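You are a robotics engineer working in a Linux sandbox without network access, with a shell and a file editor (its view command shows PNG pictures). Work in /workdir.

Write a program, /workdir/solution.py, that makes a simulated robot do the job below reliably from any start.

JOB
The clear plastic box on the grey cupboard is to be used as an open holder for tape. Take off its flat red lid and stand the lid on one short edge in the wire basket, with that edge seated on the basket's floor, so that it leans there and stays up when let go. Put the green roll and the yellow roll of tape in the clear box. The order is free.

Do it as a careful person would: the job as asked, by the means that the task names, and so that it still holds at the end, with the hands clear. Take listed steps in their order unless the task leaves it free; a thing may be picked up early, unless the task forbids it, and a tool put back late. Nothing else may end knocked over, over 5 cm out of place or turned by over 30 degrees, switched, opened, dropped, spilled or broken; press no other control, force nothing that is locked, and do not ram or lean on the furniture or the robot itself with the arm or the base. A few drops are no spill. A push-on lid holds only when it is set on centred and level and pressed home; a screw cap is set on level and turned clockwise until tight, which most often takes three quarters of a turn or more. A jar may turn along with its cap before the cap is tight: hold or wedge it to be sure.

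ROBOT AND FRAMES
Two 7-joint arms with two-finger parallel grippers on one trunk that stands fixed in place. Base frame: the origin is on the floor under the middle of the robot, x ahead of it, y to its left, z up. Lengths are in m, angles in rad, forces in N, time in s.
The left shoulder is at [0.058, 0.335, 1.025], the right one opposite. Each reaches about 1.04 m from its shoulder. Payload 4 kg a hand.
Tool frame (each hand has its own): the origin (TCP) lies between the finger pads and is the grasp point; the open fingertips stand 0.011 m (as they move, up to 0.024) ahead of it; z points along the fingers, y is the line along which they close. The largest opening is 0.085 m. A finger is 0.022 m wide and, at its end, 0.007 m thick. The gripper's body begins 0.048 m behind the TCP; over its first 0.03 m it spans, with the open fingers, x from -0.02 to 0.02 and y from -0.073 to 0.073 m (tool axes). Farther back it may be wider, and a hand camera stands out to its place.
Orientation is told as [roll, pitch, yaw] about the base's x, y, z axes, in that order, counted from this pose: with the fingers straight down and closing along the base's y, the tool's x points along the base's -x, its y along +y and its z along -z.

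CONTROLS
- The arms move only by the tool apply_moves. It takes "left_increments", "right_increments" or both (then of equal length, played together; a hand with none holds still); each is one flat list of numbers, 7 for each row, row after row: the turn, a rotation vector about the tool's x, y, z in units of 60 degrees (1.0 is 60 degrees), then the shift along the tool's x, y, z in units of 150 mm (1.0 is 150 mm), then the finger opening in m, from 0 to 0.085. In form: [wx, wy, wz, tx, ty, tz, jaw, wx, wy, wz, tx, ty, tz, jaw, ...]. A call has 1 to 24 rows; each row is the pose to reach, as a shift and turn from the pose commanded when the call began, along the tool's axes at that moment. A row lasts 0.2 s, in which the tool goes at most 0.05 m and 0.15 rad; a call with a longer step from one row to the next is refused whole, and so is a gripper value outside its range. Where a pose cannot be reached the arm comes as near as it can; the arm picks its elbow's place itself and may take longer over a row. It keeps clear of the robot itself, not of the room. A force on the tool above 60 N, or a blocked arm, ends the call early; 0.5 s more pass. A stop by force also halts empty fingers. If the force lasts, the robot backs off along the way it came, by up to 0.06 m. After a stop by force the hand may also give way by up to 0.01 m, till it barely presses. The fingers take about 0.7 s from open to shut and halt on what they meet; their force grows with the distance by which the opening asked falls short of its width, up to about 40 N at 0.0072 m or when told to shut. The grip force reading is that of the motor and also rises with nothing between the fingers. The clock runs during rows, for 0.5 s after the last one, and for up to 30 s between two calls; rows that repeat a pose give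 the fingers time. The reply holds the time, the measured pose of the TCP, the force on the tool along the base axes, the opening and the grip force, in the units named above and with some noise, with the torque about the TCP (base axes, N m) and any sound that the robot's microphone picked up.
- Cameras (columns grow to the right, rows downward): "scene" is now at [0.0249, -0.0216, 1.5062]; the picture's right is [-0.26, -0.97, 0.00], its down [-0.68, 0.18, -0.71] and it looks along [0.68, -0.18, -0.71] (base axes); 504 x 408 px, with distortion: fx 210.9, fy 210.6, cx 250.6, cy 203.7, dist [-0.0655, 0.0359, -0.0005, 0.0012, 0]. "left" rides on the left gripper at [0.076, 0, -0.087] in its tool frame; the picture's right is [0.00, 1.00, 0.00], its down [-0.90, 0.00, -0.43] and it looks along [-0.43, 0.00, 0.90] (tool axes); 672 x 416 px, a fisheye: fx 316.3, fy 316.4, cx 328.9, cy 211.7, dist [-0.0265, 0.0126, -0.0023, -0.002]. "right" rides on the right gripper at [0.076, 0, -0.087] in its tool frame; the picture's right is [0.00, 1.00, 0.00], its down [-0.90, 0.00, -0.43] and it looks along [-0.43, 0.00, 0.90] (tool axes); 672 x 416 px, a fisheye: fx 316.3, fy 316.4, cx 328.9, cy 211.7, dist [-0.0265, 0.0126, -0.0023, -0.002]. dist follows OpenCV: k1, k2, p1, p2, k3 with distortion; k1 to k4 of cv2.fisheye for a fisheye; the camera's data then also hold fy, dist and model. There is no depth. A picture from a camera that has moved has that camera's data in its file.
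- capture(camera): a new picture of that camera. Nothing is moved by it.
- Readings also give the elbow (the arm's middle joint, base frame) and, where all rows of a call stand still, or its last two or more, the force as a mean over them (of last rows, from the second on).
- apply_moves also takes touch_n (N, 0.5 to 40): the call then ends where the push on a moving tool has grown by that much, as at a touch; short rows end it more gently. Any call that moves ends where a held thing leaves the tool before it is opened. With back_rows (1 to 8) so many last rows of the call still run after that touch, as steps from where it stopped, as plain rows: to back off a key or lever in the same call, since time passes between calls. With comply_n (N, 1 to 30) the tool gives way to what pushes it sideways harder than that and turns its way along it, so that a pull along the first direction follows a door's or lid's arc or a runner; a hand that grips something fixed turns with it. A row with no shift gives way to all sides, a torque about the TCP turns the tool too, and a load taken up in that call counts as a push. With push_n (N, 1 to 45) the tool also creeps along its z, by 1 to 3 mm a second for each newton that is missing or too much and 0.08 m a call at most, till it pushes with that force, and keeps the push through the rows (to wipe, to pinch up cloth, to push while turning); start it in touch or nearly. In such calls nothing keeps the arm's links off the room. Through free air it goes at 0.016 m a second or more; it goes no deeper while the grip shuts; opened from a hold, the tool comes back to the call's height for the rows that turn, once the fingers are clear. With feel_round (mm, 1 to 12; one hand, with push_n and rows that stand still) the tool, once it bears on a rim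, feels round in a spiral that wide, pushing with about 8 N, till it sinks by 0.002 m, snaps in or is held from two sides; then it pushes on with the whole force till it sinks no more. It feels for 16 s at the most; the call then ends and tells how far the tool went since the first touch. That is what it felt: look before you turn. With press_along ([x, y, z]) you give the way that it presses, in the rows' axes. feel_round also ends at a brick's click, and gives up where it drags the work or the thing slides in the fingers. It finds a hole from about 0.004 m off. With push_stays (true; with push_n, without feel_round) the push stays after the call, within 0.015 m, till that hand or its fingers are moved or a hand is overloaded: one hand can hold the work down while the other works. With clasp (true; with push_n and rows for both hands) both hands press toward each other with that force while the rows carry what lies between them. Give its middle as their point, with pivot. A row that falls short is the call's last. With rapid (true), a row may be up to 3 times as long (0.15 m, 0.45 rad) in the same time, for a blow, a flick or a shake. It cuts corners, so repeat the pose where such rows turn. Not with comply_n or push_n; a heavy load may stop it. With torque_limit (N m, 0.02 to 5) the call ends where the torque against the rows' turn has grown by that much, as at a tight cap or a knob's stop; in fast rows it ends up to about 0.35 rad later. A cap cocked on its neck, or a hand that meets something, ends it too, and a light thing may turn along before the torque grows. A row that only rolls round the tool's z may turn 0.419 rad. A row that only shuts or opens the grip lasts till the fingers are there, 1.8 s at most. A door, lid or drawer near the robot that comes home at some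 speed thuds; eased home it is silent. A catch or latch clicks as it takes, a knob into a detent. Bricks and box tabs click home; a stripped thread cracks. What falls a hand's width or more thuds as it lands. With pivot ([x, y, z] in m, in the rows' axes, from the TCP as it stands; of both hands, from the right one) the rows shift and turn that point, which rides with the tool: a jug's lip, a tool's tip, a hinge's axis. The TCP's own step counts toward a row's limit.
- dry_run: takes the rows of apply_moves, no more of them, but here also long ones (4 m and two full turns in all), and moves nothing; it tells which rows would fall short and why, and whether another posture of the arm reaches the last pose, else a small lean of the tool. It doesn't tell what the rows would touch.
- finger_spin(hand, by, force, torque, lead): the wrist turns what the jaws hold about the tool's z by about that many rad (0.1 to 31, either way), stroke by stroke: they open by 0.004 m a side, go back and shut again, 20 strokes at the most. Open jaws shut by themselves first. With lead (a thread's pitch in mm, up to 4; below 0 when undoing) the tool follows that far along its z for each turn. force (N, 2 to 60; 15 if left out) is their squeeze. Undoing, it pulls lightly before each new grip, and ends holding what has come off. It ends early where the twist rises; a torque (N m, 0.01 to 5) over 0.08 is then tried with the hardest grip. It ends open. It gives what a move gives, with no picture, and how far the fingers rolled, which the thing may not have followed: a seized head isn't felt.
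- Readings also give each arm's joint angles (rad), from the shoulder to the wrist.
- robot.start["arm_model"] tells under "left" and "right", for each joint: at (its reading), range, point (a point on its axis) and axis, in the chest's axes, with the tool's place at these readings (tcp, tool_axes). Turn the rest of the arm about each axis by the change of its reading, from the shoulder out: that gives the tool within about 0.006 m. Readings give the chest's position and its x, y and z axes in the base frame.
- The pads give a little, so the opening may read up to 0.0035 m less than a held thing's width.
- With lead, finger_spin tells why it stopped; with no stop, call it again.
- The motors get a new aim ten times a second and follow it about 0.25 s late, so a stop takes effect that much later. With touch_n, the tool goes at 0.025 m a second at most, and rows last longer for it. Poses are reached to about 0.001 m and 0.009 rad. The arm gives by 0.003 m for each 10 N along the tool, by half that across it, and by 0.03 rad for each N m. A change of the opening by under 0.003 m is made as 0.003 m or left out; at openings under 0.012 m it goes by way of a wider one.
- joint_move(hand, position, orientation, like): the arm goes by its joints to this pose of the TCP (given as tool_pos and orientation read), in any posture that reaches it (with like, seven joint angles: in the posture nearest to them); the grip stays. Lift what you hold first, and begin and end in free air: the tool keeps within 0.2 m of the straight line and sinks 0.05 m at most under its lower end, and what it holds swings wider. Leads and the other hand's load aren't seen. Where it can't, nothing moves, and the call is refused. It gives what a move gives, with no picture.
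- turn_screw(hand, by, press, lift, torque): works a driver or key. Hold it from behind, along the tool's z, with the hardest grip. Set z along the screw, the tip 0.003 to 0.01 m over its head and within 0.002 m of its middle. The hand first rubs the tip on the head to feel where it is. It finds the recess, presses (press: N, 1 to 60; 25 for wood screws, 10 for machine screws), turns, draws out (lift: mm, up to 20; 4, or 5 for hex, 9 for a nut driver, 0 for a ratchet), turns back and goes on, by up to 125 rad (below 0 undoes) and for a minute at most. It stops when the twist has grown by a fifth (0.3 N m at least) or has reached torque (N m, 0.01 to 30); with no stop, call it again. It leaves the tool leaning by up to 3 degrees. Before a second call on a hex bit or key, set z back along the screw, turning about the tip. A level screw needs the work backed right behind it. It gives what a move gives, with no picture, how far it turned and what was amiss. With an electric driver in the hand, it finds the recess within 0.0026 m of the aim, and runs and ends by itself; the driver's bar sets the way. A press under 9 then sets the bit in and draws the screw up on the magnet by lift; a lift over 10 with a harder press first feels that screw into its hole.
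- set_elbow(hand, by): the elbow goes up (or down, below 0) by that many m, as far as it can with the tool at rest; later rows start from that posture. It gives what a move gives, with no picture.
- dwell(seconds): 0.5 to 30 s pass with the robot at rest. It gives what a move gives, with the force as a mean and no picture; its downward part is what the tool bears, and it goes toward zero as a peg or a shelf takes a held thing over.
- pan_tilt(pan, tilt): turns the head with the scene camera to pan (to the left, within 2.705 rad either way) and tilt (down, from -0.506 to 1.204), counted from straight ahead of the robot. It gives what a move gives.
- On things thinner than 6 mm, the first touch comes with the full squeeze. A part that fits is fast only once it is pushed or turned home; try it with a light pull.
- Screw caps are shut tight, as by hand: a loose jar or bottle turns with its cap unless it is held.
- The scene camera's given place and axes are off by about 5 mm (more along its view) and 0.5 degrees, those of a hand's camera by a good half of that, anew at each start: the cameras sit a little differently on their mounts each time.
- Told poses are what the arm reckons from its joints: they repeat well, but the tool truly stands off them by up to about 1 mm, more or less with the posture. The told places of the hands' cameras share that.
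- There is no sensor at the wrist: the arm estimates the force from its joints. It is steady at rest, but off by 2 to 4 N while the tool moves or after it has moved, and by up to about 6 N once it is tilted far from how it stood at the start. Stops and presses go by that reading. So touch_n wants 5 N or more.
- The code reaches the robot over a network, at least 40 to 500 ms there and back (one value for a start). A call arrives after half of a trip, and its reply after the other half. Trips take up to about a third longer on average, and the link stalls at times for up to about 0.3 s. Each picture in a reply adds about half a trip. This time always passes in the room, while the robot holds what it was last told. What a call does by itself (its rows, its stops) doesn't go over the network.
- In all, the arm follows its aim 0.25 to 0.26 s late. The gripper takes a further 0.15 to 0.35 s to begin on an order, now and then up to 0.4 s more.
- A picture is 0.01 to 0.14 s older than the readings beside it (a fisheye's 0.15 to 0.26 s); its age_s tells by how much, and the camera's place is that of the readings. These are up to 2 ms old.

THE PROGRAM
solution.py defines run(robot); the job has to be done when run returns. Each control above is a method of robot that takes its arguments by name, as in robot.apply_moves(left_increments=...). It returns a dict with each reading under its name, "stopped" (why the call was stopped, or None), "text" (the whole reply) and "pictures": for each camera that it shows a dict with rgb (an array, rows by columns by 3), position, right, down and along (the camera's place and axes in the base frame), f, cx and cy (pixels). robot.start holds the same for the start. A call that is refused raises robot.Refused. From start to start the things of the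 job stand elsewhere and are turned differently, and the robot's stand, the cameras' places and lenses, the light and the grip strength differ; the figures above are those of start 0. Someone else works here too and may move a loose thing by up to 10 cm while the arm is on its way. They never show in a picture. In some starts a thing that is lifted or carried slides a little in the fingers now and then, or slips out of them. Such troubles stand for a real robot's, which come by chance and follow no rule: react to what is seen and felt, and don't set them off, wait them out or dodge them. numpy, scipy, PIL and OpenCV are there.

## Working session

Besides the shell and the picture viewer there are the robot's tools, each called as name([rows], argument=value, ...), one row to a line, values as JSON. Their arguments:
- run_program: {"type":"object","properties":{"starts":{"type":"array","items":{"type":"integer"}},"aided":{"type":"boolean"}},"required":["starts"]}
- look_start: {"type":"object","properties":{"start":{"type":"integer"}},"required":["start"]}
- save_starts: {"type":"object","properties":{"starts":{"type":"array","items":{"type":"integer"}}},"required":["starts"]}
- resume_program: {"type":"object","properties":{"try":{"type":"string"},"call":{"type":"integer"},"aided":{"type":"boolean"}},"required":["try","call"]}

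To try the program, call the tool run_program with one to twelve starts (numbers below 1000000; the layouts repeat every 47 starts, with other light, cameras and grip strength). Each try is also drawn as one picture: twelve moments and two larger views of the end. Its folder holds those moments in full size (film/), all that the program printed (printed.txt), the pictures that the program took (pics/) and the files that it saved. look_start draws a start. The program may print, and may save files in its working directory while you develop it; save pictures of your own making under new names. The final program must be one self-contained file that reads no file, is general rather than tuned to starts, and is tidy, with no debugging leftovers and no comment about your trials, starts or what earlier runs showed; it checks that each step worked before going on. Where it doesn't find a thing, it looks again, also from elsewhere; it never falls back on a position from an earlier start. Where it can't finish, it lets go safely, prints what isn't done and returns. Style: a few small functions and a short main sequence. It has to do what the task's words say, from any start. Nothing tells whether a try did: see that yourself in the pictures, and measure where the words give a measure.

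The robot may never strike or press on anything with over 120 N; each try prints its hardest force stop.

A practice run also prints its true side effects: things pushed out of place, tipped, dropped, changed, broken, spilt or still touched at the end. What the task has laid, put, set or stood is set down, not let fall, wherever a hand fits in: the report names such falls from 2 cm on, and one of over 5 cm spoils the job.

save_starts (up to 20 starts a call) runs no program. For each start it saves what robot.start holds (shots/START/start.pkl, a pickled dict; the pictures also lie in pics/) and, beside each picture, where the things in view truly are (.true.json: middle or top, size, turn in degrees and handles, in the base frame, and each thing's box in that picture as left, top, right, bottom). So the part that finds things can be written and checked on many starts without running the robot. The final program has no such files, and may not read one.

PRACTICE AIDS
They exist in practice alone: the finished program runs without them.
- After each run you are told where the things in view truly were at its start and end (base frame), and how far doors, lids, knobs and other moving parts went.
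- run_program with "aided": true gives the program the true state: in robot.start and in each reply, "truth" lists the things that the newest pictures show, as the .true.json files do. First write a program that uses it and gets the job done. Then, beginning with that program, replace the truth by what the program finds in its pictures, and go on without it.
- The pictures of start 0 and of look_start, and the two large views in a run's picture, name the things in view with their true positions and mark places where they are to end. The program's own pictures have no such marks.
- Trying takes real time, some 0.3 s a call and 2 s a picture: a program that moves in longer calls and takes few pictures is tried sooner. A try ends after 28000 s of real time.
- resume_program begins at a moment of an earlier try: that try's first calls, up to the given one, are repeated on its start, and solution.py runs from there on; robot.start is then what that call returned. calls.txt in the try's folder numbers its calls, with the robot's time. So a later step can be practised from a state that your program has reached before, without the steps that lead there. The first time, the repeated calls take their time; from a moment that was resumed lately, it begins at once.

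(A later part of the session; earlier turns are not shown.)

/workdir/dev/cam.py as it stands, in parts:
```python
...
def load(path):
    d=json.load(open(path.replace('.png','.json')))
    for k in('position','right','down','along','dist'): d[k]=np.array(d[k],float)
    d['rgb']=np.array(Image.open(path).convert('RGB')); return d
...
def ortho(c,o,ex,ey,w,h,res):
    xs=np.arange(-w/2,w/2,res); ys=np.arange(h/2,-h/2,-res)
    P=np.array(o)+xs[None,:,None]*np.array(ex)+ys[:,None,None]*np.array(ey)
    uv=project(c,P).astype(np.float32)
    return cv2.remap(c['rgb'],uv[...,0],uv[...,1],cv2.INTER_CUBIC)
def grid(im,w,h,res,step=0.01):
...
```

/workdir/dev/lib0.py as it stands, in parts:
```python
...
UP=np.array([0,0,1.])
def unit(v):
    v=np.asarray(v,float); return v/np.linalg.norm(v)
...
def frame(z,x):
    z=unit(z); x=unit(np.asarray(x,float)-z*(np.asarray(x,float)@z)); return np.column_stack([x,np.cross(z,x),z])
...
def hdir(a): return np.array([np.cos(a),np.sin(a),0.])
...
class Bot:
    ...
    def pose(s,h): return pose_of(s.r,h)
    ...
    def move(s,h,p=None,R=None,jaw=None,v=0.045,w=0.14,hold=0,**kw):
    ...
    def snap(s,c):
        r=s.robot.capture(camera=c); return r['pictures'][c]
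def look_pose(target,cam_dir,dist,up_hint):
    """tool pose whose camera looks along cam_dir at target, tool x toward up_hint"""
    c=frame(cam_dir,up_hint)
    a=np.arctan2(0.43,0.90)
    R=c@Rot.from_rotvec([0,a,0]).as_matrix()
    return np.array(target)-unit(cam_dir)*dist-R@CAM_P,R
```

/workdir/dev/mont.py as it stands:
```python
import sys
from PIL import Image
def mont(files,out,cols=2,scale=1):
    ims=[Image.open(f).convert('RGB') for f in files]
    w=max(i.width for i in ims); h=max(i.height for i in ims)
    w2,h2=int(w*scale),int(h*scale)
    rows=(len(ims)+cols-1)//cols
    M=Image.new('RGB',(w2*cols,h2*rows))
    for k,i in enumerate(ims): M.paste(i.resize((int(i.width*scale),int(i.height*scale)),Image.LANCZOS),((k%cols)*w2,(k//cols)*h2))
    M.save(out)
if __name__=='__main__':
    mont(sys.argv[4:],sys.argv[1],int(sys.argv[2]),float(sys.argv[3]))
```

View /workdir/m.png

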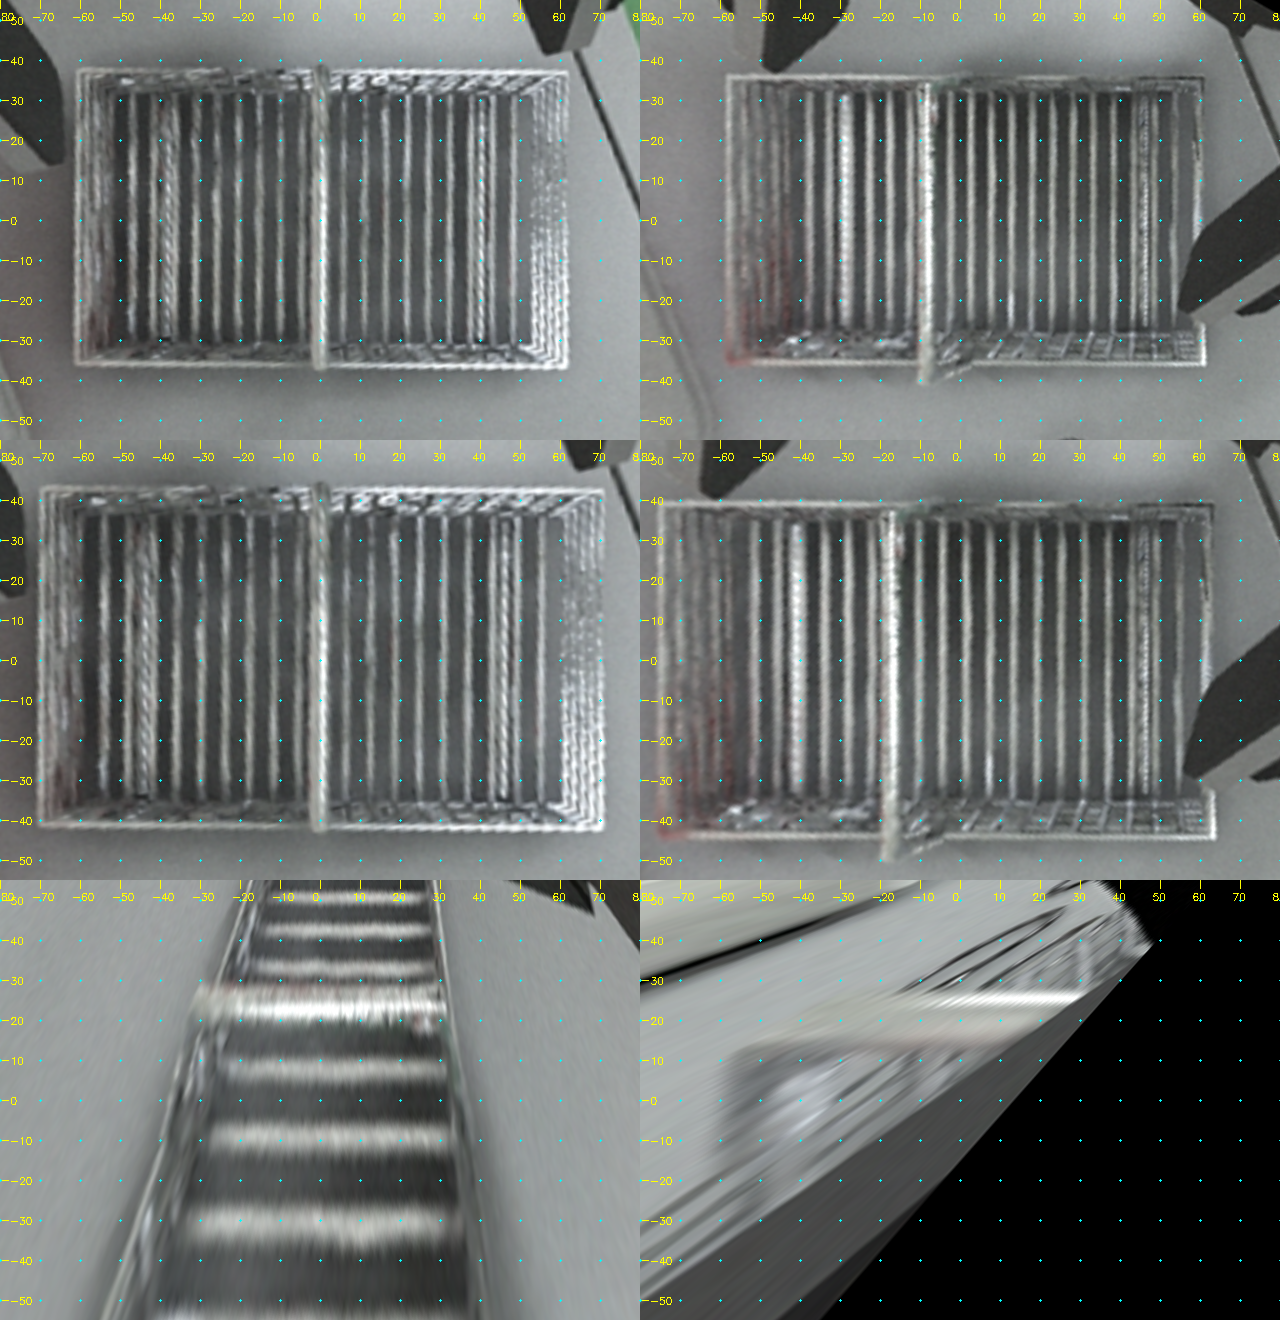

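```bash
cd /workdir; cat > dev/e3.py <<'E'
def run(robot):
    b=Bot(robot)
    T={t['name']:t for t in robot.start['truth']}
    c=np.array(T['lid']['centre']); a=np.radians(T['lid']['yaw']); u=hdir(a); n=hdir(a-np.pi/2)
    bk=np.array(T['wire basket']['centre']); ba=np.radians(T['wire basket']['yaw']); bu=hdir(ba); bn=hdir(ba+np.pi/2)
    if bu@n<0: bu=-bu
    if bn@u<0: bn=-bn
    h='left'
    p,R=b.pose(h)
    b.move('right',b.pose('right')[0]+[-0.1,-0.2,0.05])
    b.move(h,p+[0,0,0.0],Rot.from_rotvec([0,0,2.5]).as_matrix()@R)
    for tgt,d,dist,up in [(bk,unit(-UP+bu),0.22,UP),(bk,unit(-UP*0.7+bu),0.19,UP),(bk+[0,0,0.015],unit(-UP*0.42+bu),0.19,UP),
                     (bk+[0,0,0.015],unit(-UP*0.42+bu+0.5*bn),0.19,UP),(bk+[0,0,0.015],unit(-UP*0.7+bu+0.9*bn),0.17,UP)]:
        p,R=look_pose(tgt,unit(d),dist,up)
        b.move(h,p,R); b.snap(h)
    # touch the handle with shut fingers
    R=frame(unit(-UP+0.5*bu),UP)
    b.move(h,b.cmd[h][0]+[0,0,0.08],jaw=0.0)
    b.move(h,bk+[0,0,0.07],R); b.snap(h)
    b.move(h,bk+[0,0,0.015]-0.005*bu,R,v=0.004,touch_n=6); b.snap(h)
    b.move(h,bk+[0,0,0.07],R); b.snap(h)
E
cat dev/lib0.py dev/e3.py > solution.py
```

```text
(no output)
```

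run_program(starts=[20], aided=true)

```text
start 20: the program ran to its end; ended at 27 s after 19 calls; force stops 0; side effects: none; picture: runs/005_start20/film.png
truly, at the start (base frame, m): store box middle [0.825, -0.137, 0.83], turned 38.0 degrees; lid middle [0.825, -0.137, 0.859], turned 38.0 degrees; wire basket middle [0.754, -0.003, 0.83], turned -44.0 degrees; insulating tape middle [0.673, -0.067, 0.809], turned -31.0 degrees; insulating tape middle [0.593, -0.113, 0.809], turned -123.0 degrees
truly, at the end (base frame, m): store box middle [0.825, -0.137, 0.83], turned 38.0 degrees; lid middle [0.825, -0.137, 0.859], turned 38.0 degrees; wire basket middle [0.737, 0.013, 0.83], turned -44.0 degrees; insulating tape middle [0.673, -0.067, 0.809], turned -31.0 degrees; insulating tape middle [0.593, -0.113, 0.809], turned -123.0 degrees; buffed ring middle [0.834, 0.033, 0.801], turned 148.0 degrees; buffed ring middle [0.867, 0.044, 0.801], turned 48.0 degrees; buffed ring middle [0.886, 0.076, 0.801], turned -52.0 degrees; cleaner timer dial middle [1.01, 0.129, 0.862], turned to 0.0 degrees (shut 0.0, open 150.0); ultrasonic cleaner middle [1.093, 0.089, 0.861], turned -142.0 degrees; cleaner lid middle [1.098, 0.082, 0.926], turned to -0.0 degrees (shut 0.0, open 105.0); ultrasonic cleaner cord middle [1.137, -0.091, 0.836]; ultrasonic cleaner plug middle [1.15, -0.145, 0.98], turned -142.0 degrees
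truly, parts that move: cleaner timer dial turns from 0 (shut) to 150 (open) degrees: 0 at the start, 0 to 0 on the way, 0 at the end; cleaner lid turns from 0 (shut) to 105 (open) degrees: -0 at the start, -0 to -0 on the way, -0 at the end; cleaner start key slides from 0 (shut) to 2 (open) mm: -0 at the start, -0 to -0 on the way, -0 at the end; right low cupboard door turns from 0 (shut) to 108 (open) degrees: 0 at the start, 0 to 0 on the way, -0 at the end
 stop=None q=[1.492, -0.717, 0.826, 1.583, 0.565, 2.021, 2.604]
move left t=6.8 p=[0.4336 0.1502 1.0961] err=0.0007 ae=0.006 F=[-2.0, 1.0, -0.1] T=[-0.19, -0.31, 0.1] w=0.0852 gf=0.0 stop=None q=[0.332, 0.251, -0.157, 1.408, 0.044, 1.487, 0.152]
move left t=9.9 p=[0.683  0.0665 0.8865] err=0.0018 ae=0.007 F=[-2.5, 0.7, -0.2] T=[-0.15, -0.25, -0.12] w=0.0852 gf=0.1 stop=None q=[-0.531, 1.342, -1.154, 1.937, 0.028, -0.541, 1.236]
move left t=11.2 p=[0.6947 0.0552 0.8499] err=0.0010 ae=0.004 F=[-2.9, 1.0, 0.0] T=[-0.1, -0.21, -0.25] w=0.0852 gf=0.1 stop=None q=[-0.562, 1.67, -1.215, 1.869, 0.375, -0.593, 1.264]
move left t=13.2 p=[0.6928 0.056  0.8469] err=0.0004 ae=0.005 F=[-2.3, 0.7, -0.1] T=[-0.13, -0.2, -0.37] w=0.0852 gf=0.1 stop=None q=[-0.63, 1.991, -1.353, 1.799, 0.745, -0.492, 1.271]
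move left t=14.9 p=[0.6739 0.0227 0.8441] err=0.0009 ae=0.003 F=[-2.4, 2.5, 1.2] T=[-0.11, -0.16, -0.73] w=0.0852 gf=0.0 stop=None q=[-0.255, 2.154, -1.421, 1.871, 0.675, -1.337, 1.597]
move left t=16.3 p=[0.6862 0.0058 0.8408] err=0.0076 ae=0.028 F=[-8.8, 15.1, -2.2] T=[0.52, -0.12, -1.84] w=0.0852 gf=0.1 stop=None q=[0.03, 2.016, -1.484, 1.738, 0.408, -1.735, 1.578]
move left t=18.0 p=[ 0.6875 -0.001   0.9246] err=0.0004 ae=0.004 F=[-2.8, 1.4, 1.5] T=[-0.06, -0.18, -0.62] w=0.0432 gf=1.4 stop=None q=[0.077, 1.894, -1.6, 1.787, 0.3, -1.81, 1.663]
move left t=21.5 p=[ 0.7541 -0.0024  0.9004] err=0.0007 ae=0.004 F=[-2.7, -0.2, -0.5] T=[-0.08, -0.37, 0.07] w=0.0 gf=34.1 stop=None q=[0.047, 1.511, -2.005, 0.915, -1.269, -1.492, 2.991]
move left t=25.2 p=[0.7514 0.0009 0.854 ] err=0.0091 ae=0.004 F=[-1.7, -0.2, -0.5] T=[-0.12, -0.15, 0.03] w=0.0 gf=33.7 stop=stopped in row 14 (left hand): the force on the tool changed by as much as was asked; the commanded pose now lies on the row's line, as far along as the tool got q=[0.017, 1.588, -1.981, 0.99, -1.232, -1.449, 2.96]
   TEXT t: 25.2 | left_tool_pos: [0.7514, 0.0009, 0.854] | left_orientation: [-0.003, 0.461, 2.372] | left_wrist_force: [-1.7, -0.2, -0.5] | left_ft_torque: [-0.12, -0.15, 0.03] | left_grip_width: 0.0 | left_gripper_force: 33.7 | left_joint angles: [0.017, 1.588, -1.981, 0.99, -1.232, -1.449, 2.96] | left_elbow: [0.481, 0.337, 1.0229] | right_tool_pos: [0.2848, -0.454, 1.1759] | right_orientation: [0.0, -0.002, -0.002] | right
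move left t=26.4 p=[ 0.7534 -0.0036  0.8999] err=0.0009 ae=0.007 F=[-1.3, 1.7, -1.4] T=[-0.38, -0.17, -0.05] w=0.0 gf=33.8 stop=None q=[0.042, 1.51, -1.993, 0.918, -1.286, -1.48, 2.986]
```

```bash
cd /workdir; python3 dev/mont.py m.png 3 1 $(ls runs/005_start20/pics/*left.png | tail -8)
```

```text
(no output)
```

View /workdir/m.png

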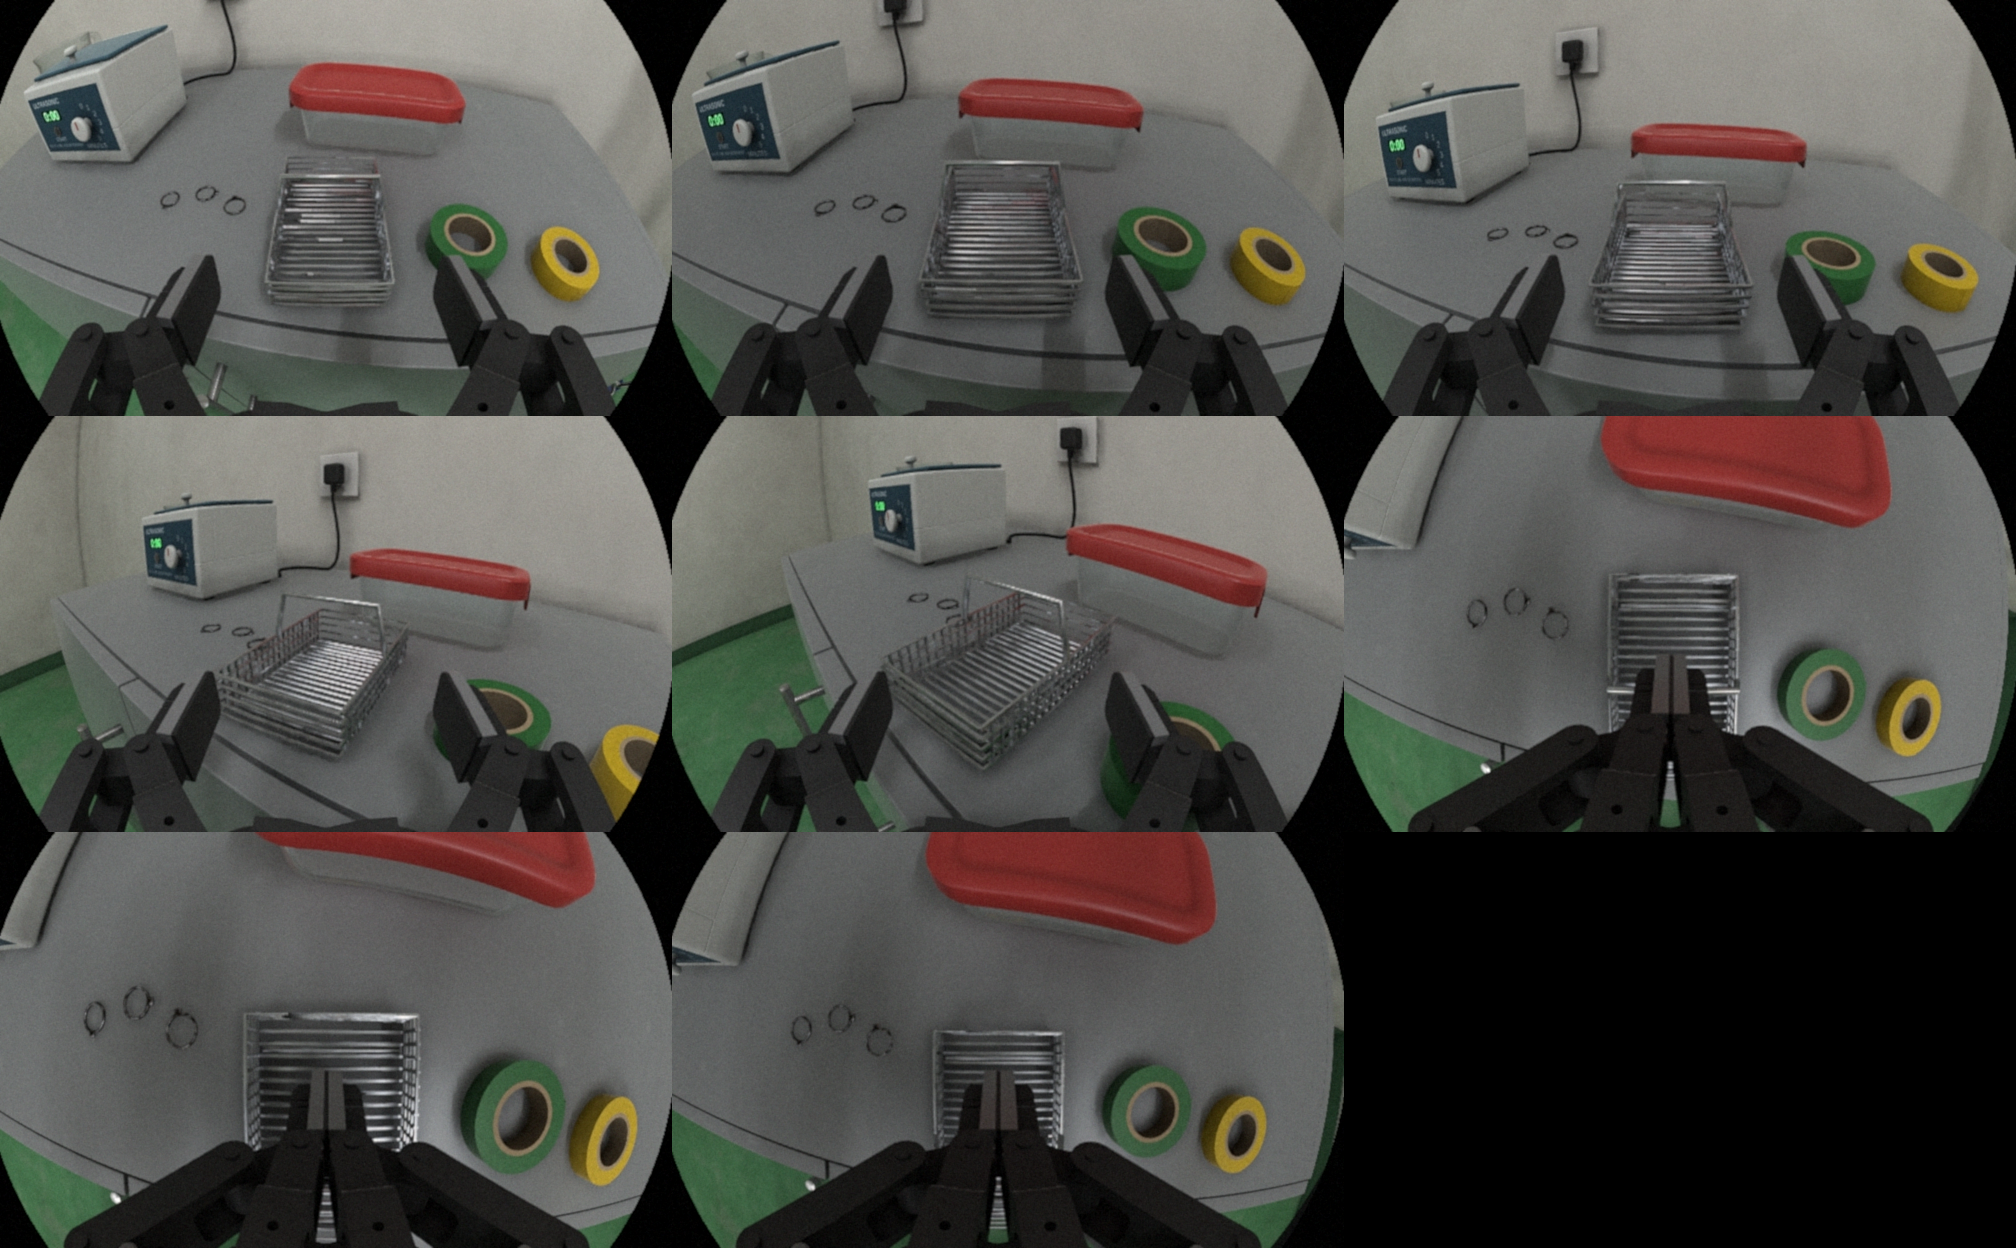

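```bash
cd /workdir/dev; pip list 2>/dev/null | head -50; python3 - <<'E'
from cam import *
import glob
Z=np.array([0,0,1.])
r=0.00025; W,H=0.2,0.11
ims=[]
c=load('../runs/003_start0/pics/005_right.png'); a=np.radians(45); o=np.array([0.849,-0.03,0.862])
ims.append(grid(ortho(c,o,hdir(a),hdir(a+np.pi/2),W,H,r),W,H,r))
fs=sorted(glob.glob('../runs/005_start20/pics/*left.png'))[1:]
cs=[load(f) for f in fs]
a=np.radians(38); o=np.array([0.825,-0.137,0.83])
ims.append(grid(ortho(cs[2],o+0.045*hdir(a+np.pi/2),hdir(a),Z,W,H,r),W,H,r))
a=np.radians(-44); o=np.array([0.754,-0.003,0.83]); u=hdir(a); n=hdir(a+np.pi/2)
ims.append(grid(ortho(cs[2],o,-n,Z,W,H,r),W,H,r))
ims.append(grid(ortho(cs[2],o-0.061*u,-n,Z,W,H,r),W,H,r))
ims.append(grid(ortho(cs[4],o,-n,Z,W,H,r),W,H,r))
ims.append(grid(ortho(cs[4],o+0.037*n,u,Z,W,H,r),W,H,r))
Image.fromarray(np.vstack([np.hstack(ims[i:i+2]) for i in(0,2,4)])).save('../m.png')
E
```

```text
(no output)
```

View /workdir/m.png

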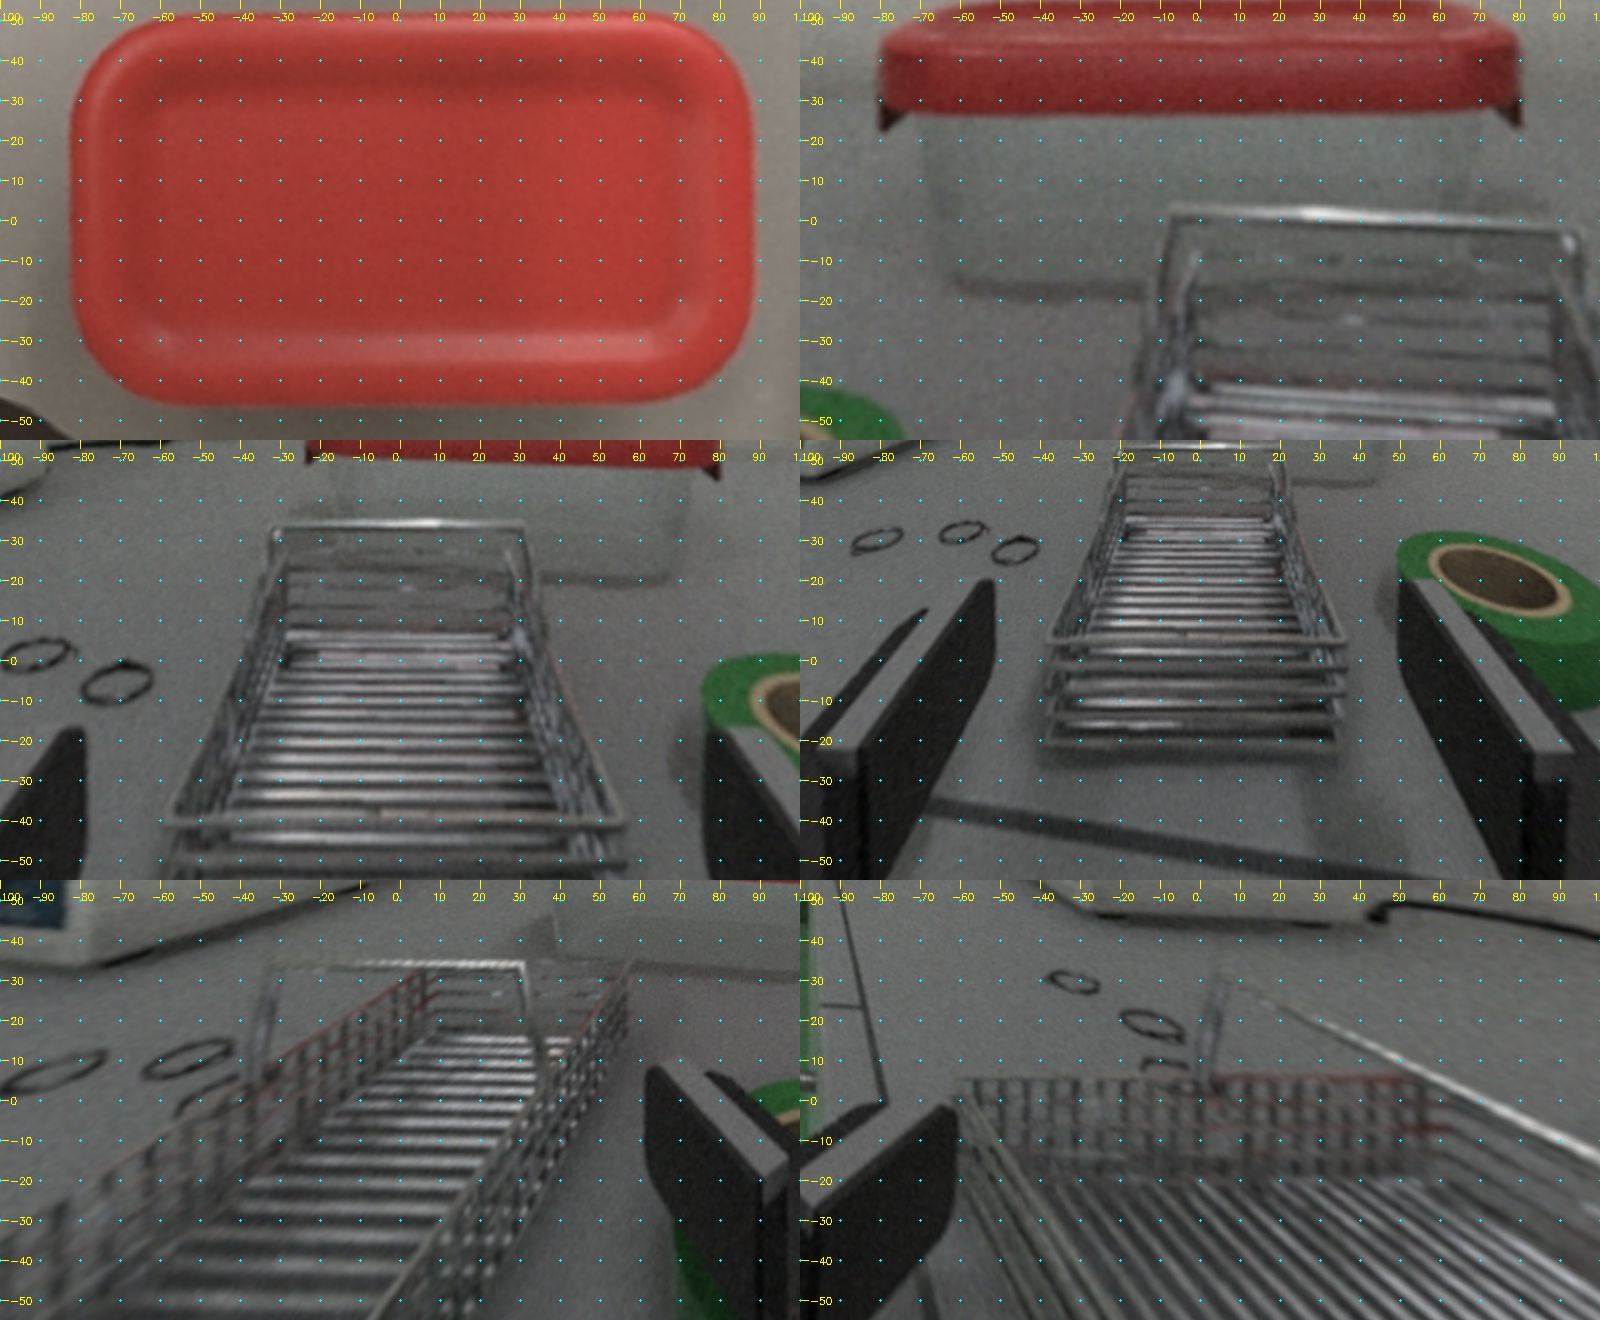

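```bash
cd /workdir; cat >> dev/lib0.py <<'E'
def show(b,names=('lid','store box','wire basket'),cam=None):
    r=b.r
    if cam: r=b.robot.capture(camera=cam)
    for t in r.get('truth',[]):
        if t['name'] in names: print('      ',t['name'],t['centre'],t['size'],'yaw',t['yaw'],'tilt',t['tilt'],t['foot_top_z'],{k:v for k,v in t.items() if k not in('name','centre','size','yaw','tilt','foot_top_z','box')})
    return {t['name']:t for t in r.get('truth',[])}
def rot(axis,a): return Rot.from_rotvec(unit(axis)*a).as_matrix()
E
cat > dev/e4.py <<'E'
def run(robot):
    b=Bot(robot)
    T={t['name']:t for t in robot.start['truth']}
    c=np.array(T['lid']['centre']); a=np.radians(T['lid']['yaw']); u=hdir(a); n=hdir(a-np.pi/2)
    h='right'
    p,R=b.pose(h)
    b.move('left',b.pose('left')[0]+[-0.05,0.15,0.05])
    b.move(h,p,rot(UP,-1.0)@R,jaw=0.034)
    tl=np.radians(12)
    z=u*np.cos(tl)-UP*np.sin(tl)
    R=frame(z,-n)
    tip=c-u*(0.085-0.009); tip[2]=0.8595
    g=tip-z*0.0225
    b.move(h,g-0.05*u+0.1*UP,R); show(b,cam=h)
    b.move(h,g-0.04*u,R,v=0.02); show(b,cam=h)
    b.move(h,g,R,v=0.005,touch_n=6); show(b,cam=h)
    b.move(h,jaw=0.0,hold=3); show(b,cam=h)
    for k in range(3):
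        b.move(h,b.cmd[h][0]+0.006*UP,v=0.002,hold=2); show(b)
    show(b,cam=h)
    b.move(h,b.cmd[h][0]+0.04*UP,v=0.005,hold=2); show(b,cam=h); b.snap('scene')
E
cat dev/lib0.py dev/e4.py > solution.py
```

```text
(no output)
```

run_program(starts=[20], aided=true)

```text
start 20: the program ran to its end; ended at 23 s after 17 calls; force stops 0; side effects: none; picture: runs/006_start20/film.png
truly, at the start (base frame, m): store box middle [0.825, -0.137, 0.83], turned 38.0 degrees; lid middle [0.825, -0.137, 0.859], turned 38.0 degrees; wire basket middle [0.754, -0.003, 0.83], turned -44.0 degrees; insulating tape middle [0.673, -0.067, 0.809], turned -31.0 degrees; insulating tape middle [0.593, -0.113, 0.809], turned -123.0 degrees
truly, at the end (base frame, m): store box middle [0.836, -0.129, 0.83], turned 38.0 degrees; lid middle [0.836, -0.129, 0.859], turned 38.0 degrees; wire basket middle [0.754, -0.003, 0.83], turned -44.0 degrees; insulating tape middle [0.673, -0.067, 0.809], turned -31.0 degrees; insulating tape middle [0.593, -0.113, 0.809], turned -123.0 degrees; buffed ring middle [0.834, 0.033, 0.801], turned 148.0 degrees; buffed ring middle [0.867, 0.044, 0.801], turned 48.0 degrees; buffed ring middle [0.886, 0.076, 0.801], turned -52.0 degrees; ultrasonic cleaner plug middle [1.15, -0.145, 0.98], turned -142.0 degrees; ultrasonic cleaner cord middle [1.137, -0.091, 0.836]; cleaner timer dial middle [1.01, 0.129, 0.862], turned to 0.0 degrees (shut 0.0, open 150.0); cleaner lid middle [1.098, 0.082, 0.926], turned to -0.0 degrees (shut 0.0, open 105.0)
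truly, parts that move: cleaner timer dial turns from 0 (shut) to 150 (open) degrees: 0 at the start, 0 to 0 on the way, 0 at the end; cleaner lid turns from 0 (shut) to 105 (open) degrees: -0 at the start, -0 to -0 on the way, -0 at the end
[0.4, -1.5, 4.3] T=[-0.58, 0.7, 0.03] w=0.0 gf=31.5 stop=None q=[2.447, -1.302, 2.302, 1.829, 0.888, -0.614, 1.97]
       store box [0.836, -0.129, 0.83] [0.162, 0.09, 0.061] yaw 38.0 tilt 0 [0.8, 0.861] {}
       lid [0.836, -0.129, 0.859] [0.17, 0.098, 0.017] yaw 38.0 tilt 0 [0.851, 0.868] {}
       wire basket [0.754, -0.003, 0.83] [0.124, 0.077, 0.06] yaw -44.0 tilt 0 [0.8, 0.86] {}
move right t=16.2 p=[ 0.7473 -0.197   0.8701] err=0.0006 ae=0.003 F=[1.0, -0.9, 4.2] T=[-0.64, 0.71, -0.01] w=0.0 gf=31.3 stop=None q=[2.443, -1.29, 2.295, 1.834, 0.883, -0.609, 1.965]
       store box [0.836, -0.129, 0.83] [0.162, 0.09, 0.061] yaw 38.0 tilt 0 [0.8, 0.861] {}
       lid [0.836, -0.129, 0.859] [0.17, 0.098, 0.017] yaw 38.0 tilt 0 [0.851, 0.868] {}
       wire basket [0.754, -0.003, 0.83] [0.124, 0.077, 0.06] yaw -44.0 tilt 0 [0.8, 0.86] {}
move right t=18.0 p=[ 0.7474 -0.1971  0.8759] err=0.0005 ae=0.003 F=[0.6, -0.6, 4.1] T=[-0.43, 0.7, -0.03] w=0.0 gf=31.3 stop=None q=[2.442, -1.278, 2.29, 1.838, 0.878, -0.602, 1.962]
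       store box [0.836, -0.129, 0.83] [0.162, 0.09, 0.061] yaw 38.0 tilt 0 [0.8, 0.861] {}
       lid [0.836, -0.129, 0.859] [0.17, 0.098, 0.017] yaw 38.0 tilt 0 [0.851, 0.868] {}
       wire basket [0.754, -0.003, 0.83] [0.124, 0.077, 0.06] yaw -44.0 tilt 0 [0.8, 0.86] {}
move right t=19.8 p=[ 0.7474 -0.1967  0.8823] err=0.0007 ae=0.003 F=[0.8, 0.4, 3.4] T=[-0.61, 0.5, -0.21] w=0.0 gf=30.7 stop=None q=[2.44, -1.265, 2.283, 1.841, 0.871, -0.595, 1.958]
       store box [0.836, -0.129, 0.83] [0.162, 0.09, 0.061] yaw 38.0 tilt 0 [0.8, 0.861] {}
       lid [0.836, -0.129, 0.859] [0.17, 0.098, 0.017] yaw 38.0 tilt 0 [0.851, 0.868] {}
       wire basket [0.754, -0.003, 0.83] [0.124, 0.077, 0.06] yaw -44.0 tilt 0 [0.8, 0.86] {}
       store box [0.836, -0.129, 0.83] [0.162, 0.09, 0.061] yaw 38.0 tilt 0 [0.8, 0.861] {}
       lid [0.836, -0.129, 0.859] [0.17, 0.098, 0.017] yaw 38.0 tilt 0 [0.851, 0.868] {}
       wire basket [0.754, -0.003, 0.83] [0.124, 0.077, 0.06] yaw -44.0 tilt 0 [0.8, 0.86] {}
move right t=22.8 p=[ 0.7474 -0.1968  0.922 ] err=0.0007 ae=0.003 F=[1.0, 0.1, 2.1] T=[-0.51, 0.38, 0.0] w=0.0 gf=31.1 stop=None q=[2.424, -1.178, 2.246, 1.861, 0.848, -0.553, 1.909]
       store box [0.836, -0.129, 0.83] [0.162, 0.09, 0.061] yaw 38.0 tilt 0 [0.8, 0.861] {}
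       lid [0.836, -0.129, 0.859] [0.17, 0.098, 0.017] yaw 38.0 tilt 0 [0.851, 0.868] {}
       wire basket [0.754, -0.003, 0.83] [0.124, 0.077, 0.06] yaw -44.0 tilt 0 [0.8, 0.86] {}
```

```bash
cd /workdir; head -32 runs/006_start20/printed.txt | cut -c1-260; python3 dev/mont.py m.png 3 1 $(ls runs/006_start20/pics/*.png | tail -7 | head -6)
```

```text
move left t=2.2 p=[0.3843 0.2991 1.1458] err=0.0008 ae=0.002 F=[-0.6, 0.1, -1.4] T=[0.0, -0.09, 0.13] w=0.0852 gf=0.1 stop=None q=[-0.323, 0.042, -0.435, 1.501, 0.019, 1.6, 3.032]
move right t=4.4 p=[ 0.3839 -0.2542  1.1263] err=0.0004 ae=0.005 F=[0.0, 1.0, -0.7] T=[-0.63, 0.01, 0.38] w=0.0343 gf=0.0 stop=None q=[2.063, -0.318, 1.463, 1.581, 0.316, 1.599, 1.541]
move right t=7.5 p=[ 0.708  -0.228   0.9643] err=0.0004 ae=0.003 F=[1.0, -0.3, 4.9] T=[-0.62, 0.84, 0.06] w=0.0343 gf=0.1 stop=None q=[2.285, -1.073, 2.183, 1.986, 0.894, -0.531, 1.848]
       store box [0.825, -0.137, 0.83] [0.162, 0.09, 0.061] yaw 38.0 tilt 0 [0.8, 0.861] {}
       lid [0.825, -0.137, 0.859] [0.17, 0.098, 0.017] yaw 38.0 tilt 0 [0.851, 0.868] {}
       wire basket [0.754, -0.003, 0.83] [0.124, 0.077, 0.06] yaw -44.0 tilt 0 [0.8, 0.86] {}
move right t=9.5 p=[ 0.7165 -0.2208  0.8634] err=0.0014 ae=0.001 F=[1.8, -0.6, 4.0] T=[-0.49, 0.78, 0.3] w=0.0343 gf=0.2 stop=None q=[2.368, -1.288, 2.32, 1.923, 0.932, -0.653, 1.983]
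       store box [0.825, -0.137, 0.83] [0.162, 0.09, 0.061] yaw 38.0 tilt 0 [0.8, 0.861] {}
       lid [0.825, -0.137, 0.859] [0.17, 0.098, 0.017] yaw 38.0 tilt 0 [0.851, 0.868] {}
       wire basket [0.754, -0.003, 0.83] [0.124, 0.077, 0.06] yaw -44.0 tilt 0 [0.8, 0.86] {}
move right t=12.0 p=[ 0.7474 -0.1968  0.8637] err=0.0008 ae=0.003 F=[1.0, -1.9, 3.7] T=[-0.6, 0.63, 0.11] w=0.0343 gf=0.2 stop=None q=[2.447, -1.304, 2.302, 1.829, 0.888, -0.614, 1.969]
       store box [0.83, -0.133, 0.83] [0.162, 0.09, 0.061] yaw 38.0 tilt 0 [0.8, 0.861] {}
       lid [0.83, -0.133, 0.859] [0.17, 0.098, 0.017] yaw 38.0 tilt 0 [0.851, 0.868] {}
       wire basket [0.754, -0.003, 0.83] [0.124, 0.077, 0.06] yaw -44.0 tilt 0 [0.8, 0.86] {}
move right t=14.2 p=[ 0.7472 -0.1971  0.8638] err=0.0007 ae=0.003 F=[0.4, -1.5, 4.3] T=[-0.58, 0.7, 0.03] w=0.0 gf=31.5 stop=None q=[2.447, -1.302, 2.302, 1.829, 0.888, -0.614, 1.97]
       store box [0.836, -0.129, 0.83] [0.162, 0.09, 0.061] yaw 38.0 tilt 0 [0.8, 0.861] {}
       lid [0.836, -0.129, 0.859] [0.17, 0.098, 0.017] yaw 38.0 tilt 0 [0.851, 0.868] {}
       wire basket [0.754, -0.003, 0.83] [0.124, 0.077, 0.06] yaw -44.0 tilt 0 [0.8, 0.86] {}
move right t=16.2 p=[ 0.7473 -0.197   0.8701] err=0.0006 ae=0.003 F=[1.0, -0.9, 4.2] T=[-0.64, 0.71, -0.01] w=0.0 gf=31.3 stop=None q=[2.443, -1.29, 2.295, 1.834, 0.883, -0.609, 1.965]
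       store box [0.836, -0.129, 0.83] [0.162, 0.09, 0.061] yaw 38.0 tilt 0 [0.8, 0.861] {}
       lid [0.836, -0.129, 0.859] [0.17, 0.098, 0.017] yaw 38.0 tilt 0 [0.851, 0.868] {}
       wire basket [0.754, -0.003, 0.83] [0.124, 0.077, 0.06] yaw -44.0 tilt 0 [0.8, 0.86] {}
move right t=18.0 p=[ 0.7474 -0.1971  0.8759] err=0.0005 ae=0.003 F=[0.6, -0.6, 4.1] T=[-0.43, 0.7, -0.03] w=0.0 gf=31.3 stop=None q=[2.442, -1.278, 2.29, 1.838, 0.878, -0.602, 1.962]
       store box [0.836, -0.129, 0.83] [0.162, 0.09, 0.061] yaw 38.0 tilt 0 [0.8, 0.861] {}
       lid [0.836, -0.129, 0.859] [0.17, 0.098, 0.017] yaw 38.0 tilt 0 [0.851, 0.868] {}
       wire basket [0.754, -0.003, 0.83] [0.124, 0.077, 0.06] yaw -44.0 tilt 0 [0.8, 0.86] {}
move right t=19.8 p=[ 0.7474 -0.1967  0.8823] err=0.0007 ae=0.003 F=[0.8, 0.4, 3.4] T=[-0.61, 0.5, -0.21] w=0.0 gf=30.7 stop=None q=[2.44, -1.265, 2.283, 1.841, 0.871, -0.595, 1.958]
       store box [0.836, -0.129, 0.83] [0.162, 0.09, 0.061] yaw 38.0 tilt 0 [0.8, 0.861] {}
       lid [0.836, -0.129, 0.859] [0.17, 0.098, 0.017] yaw 38.0 tilt 0 [0.851, 0.868] {}
       wire basket [0.754, -0.003, 0.83] [0.124, 0.077, 0.06] yaw -44.0 tilt 0 [0.8, 0.86] {}
       store box [0.836, -0.129, 0.83] [0.162, 0.09, 0.061] yaw 38.0 tilt 0 [0.8, 0.861] {}
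       lid [0.836, -0.129, 0.859] [0.17, 0.098, 0.017] yaw 38.0 tilt 0 [0.851, 0.868] {}
```

View /workdir/m.png

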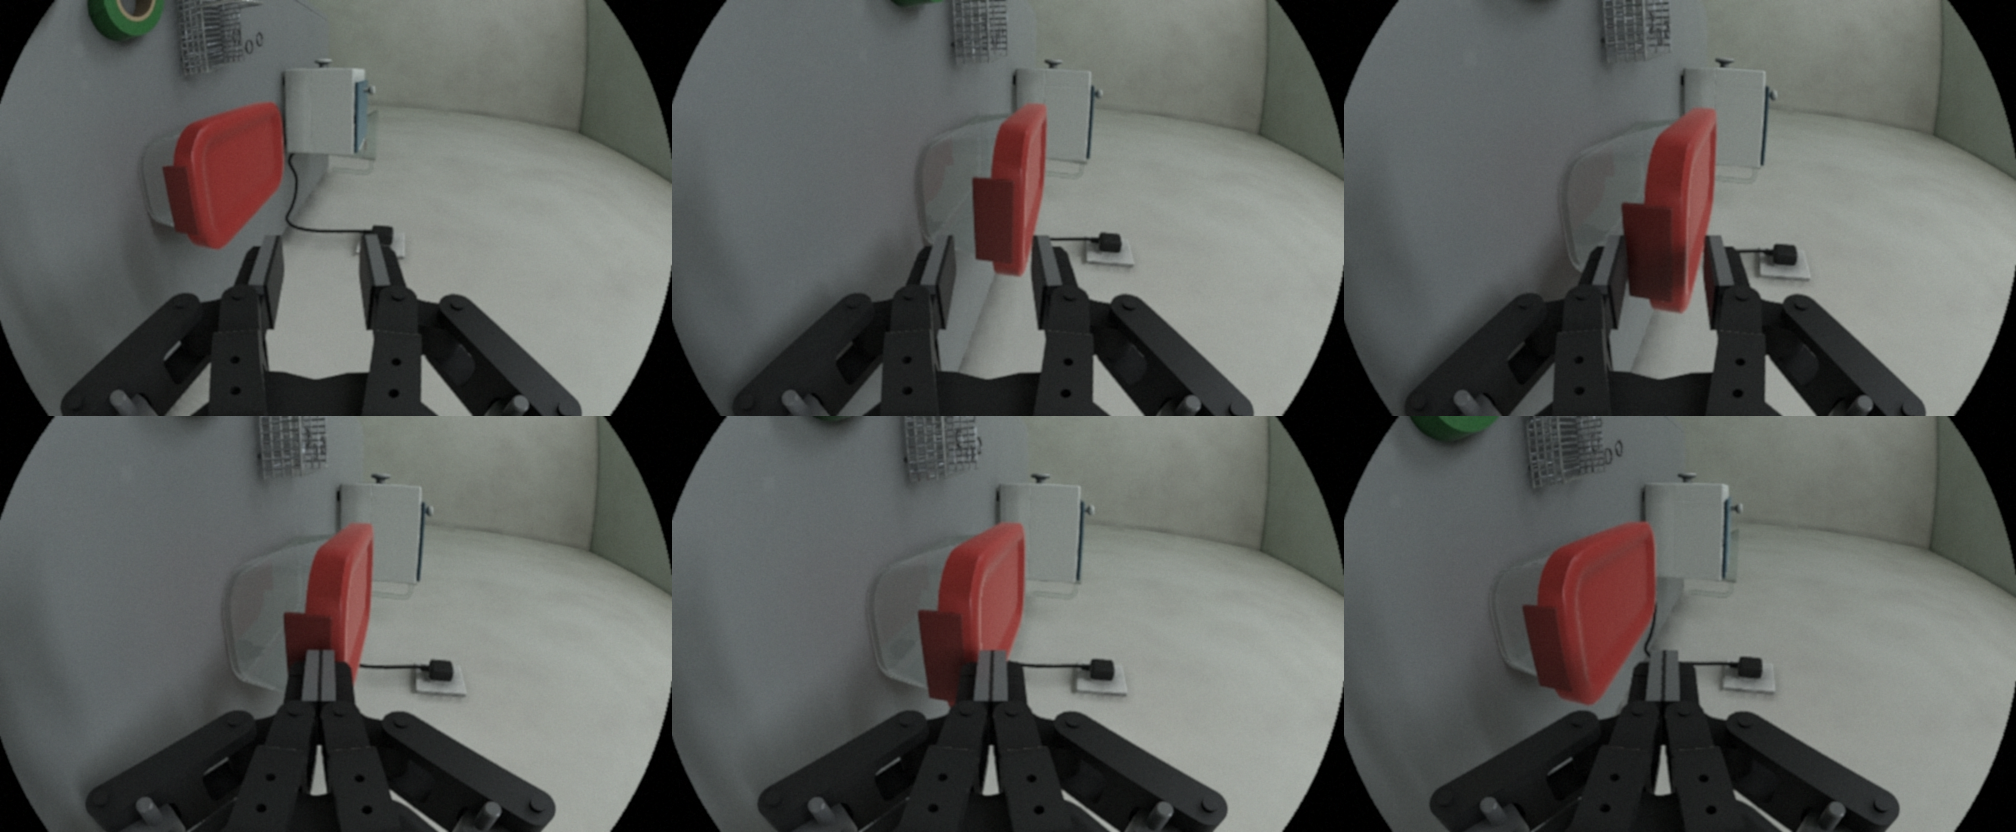

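```bash
cd /workdir; cat > dev/e5.py <<'E'
def probe(b,h,d,heights,half):
    tl=np.radians(20)
    z=d*np.cos(tl)-UP*np.sin(tl); R=frame(z,UP)
    edge=R@np.array([0.011,0,0.024])
    first=True
    for hz in heights:
        c=np.array(show(b,('store box',),cam=None if not first else 'scene')['store box']['centre'])
        e=c-d*(half+0.012); e[2]=hz
        if first: b.move(h,e-edge+0.1*UP-0.03*d,R); b.snap(h); first=False
        b.move(h,e-edge,R,v=0.02)
        b.move(h,e-edge+d*0.027,R,v=0.003)
        c2=np.array(show(b,('store box',),cam=h)['store box']['centre'])
        p,Rm=b.pose(h); q=p+Rm@np.array([0.011,0,0.024])
        print('PROBE',h,hz,'edge rel',round((q-c2)@d,4),'z',q[2].round(4),'moved',round((c2-c)@d,4))
        b.move(h,b.cmd[h][0]-d*0.03,R,v=0.02)
    b.move(h,b.cmd[h][0]-d*0.03+0.15*UP,R)
def run(robot):
    b=Bot(robot)
    T={t['name']:t for t in robot.start['truth']}
    c=np.array(T['lid']['centre']); a=np.radians(T['lid']['yaw']); u=hdir(a); n=hdir(a-np.pi/2)
    h='right'
    p,R=b.pose(h)
    b.move('left',b.pose('left')[0]+[-0.05,0.15,0.05],rot(UP,2.5)@b.pose('left')[1],jaw=0)
    b.move(h,p,rot(UP,-1.8)@R,jaw=0.0)
    probe(b,h,u,[0.86,0.847,0.841,0.835,0.828],0.085)
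    b.move(h,p)
    probe(b,'left',n,[0.86,0.847,0.841,0.83],0.049)
E
cat dev/lib0.py dev/e5.py > solution.py
```

```text
(no output)
```

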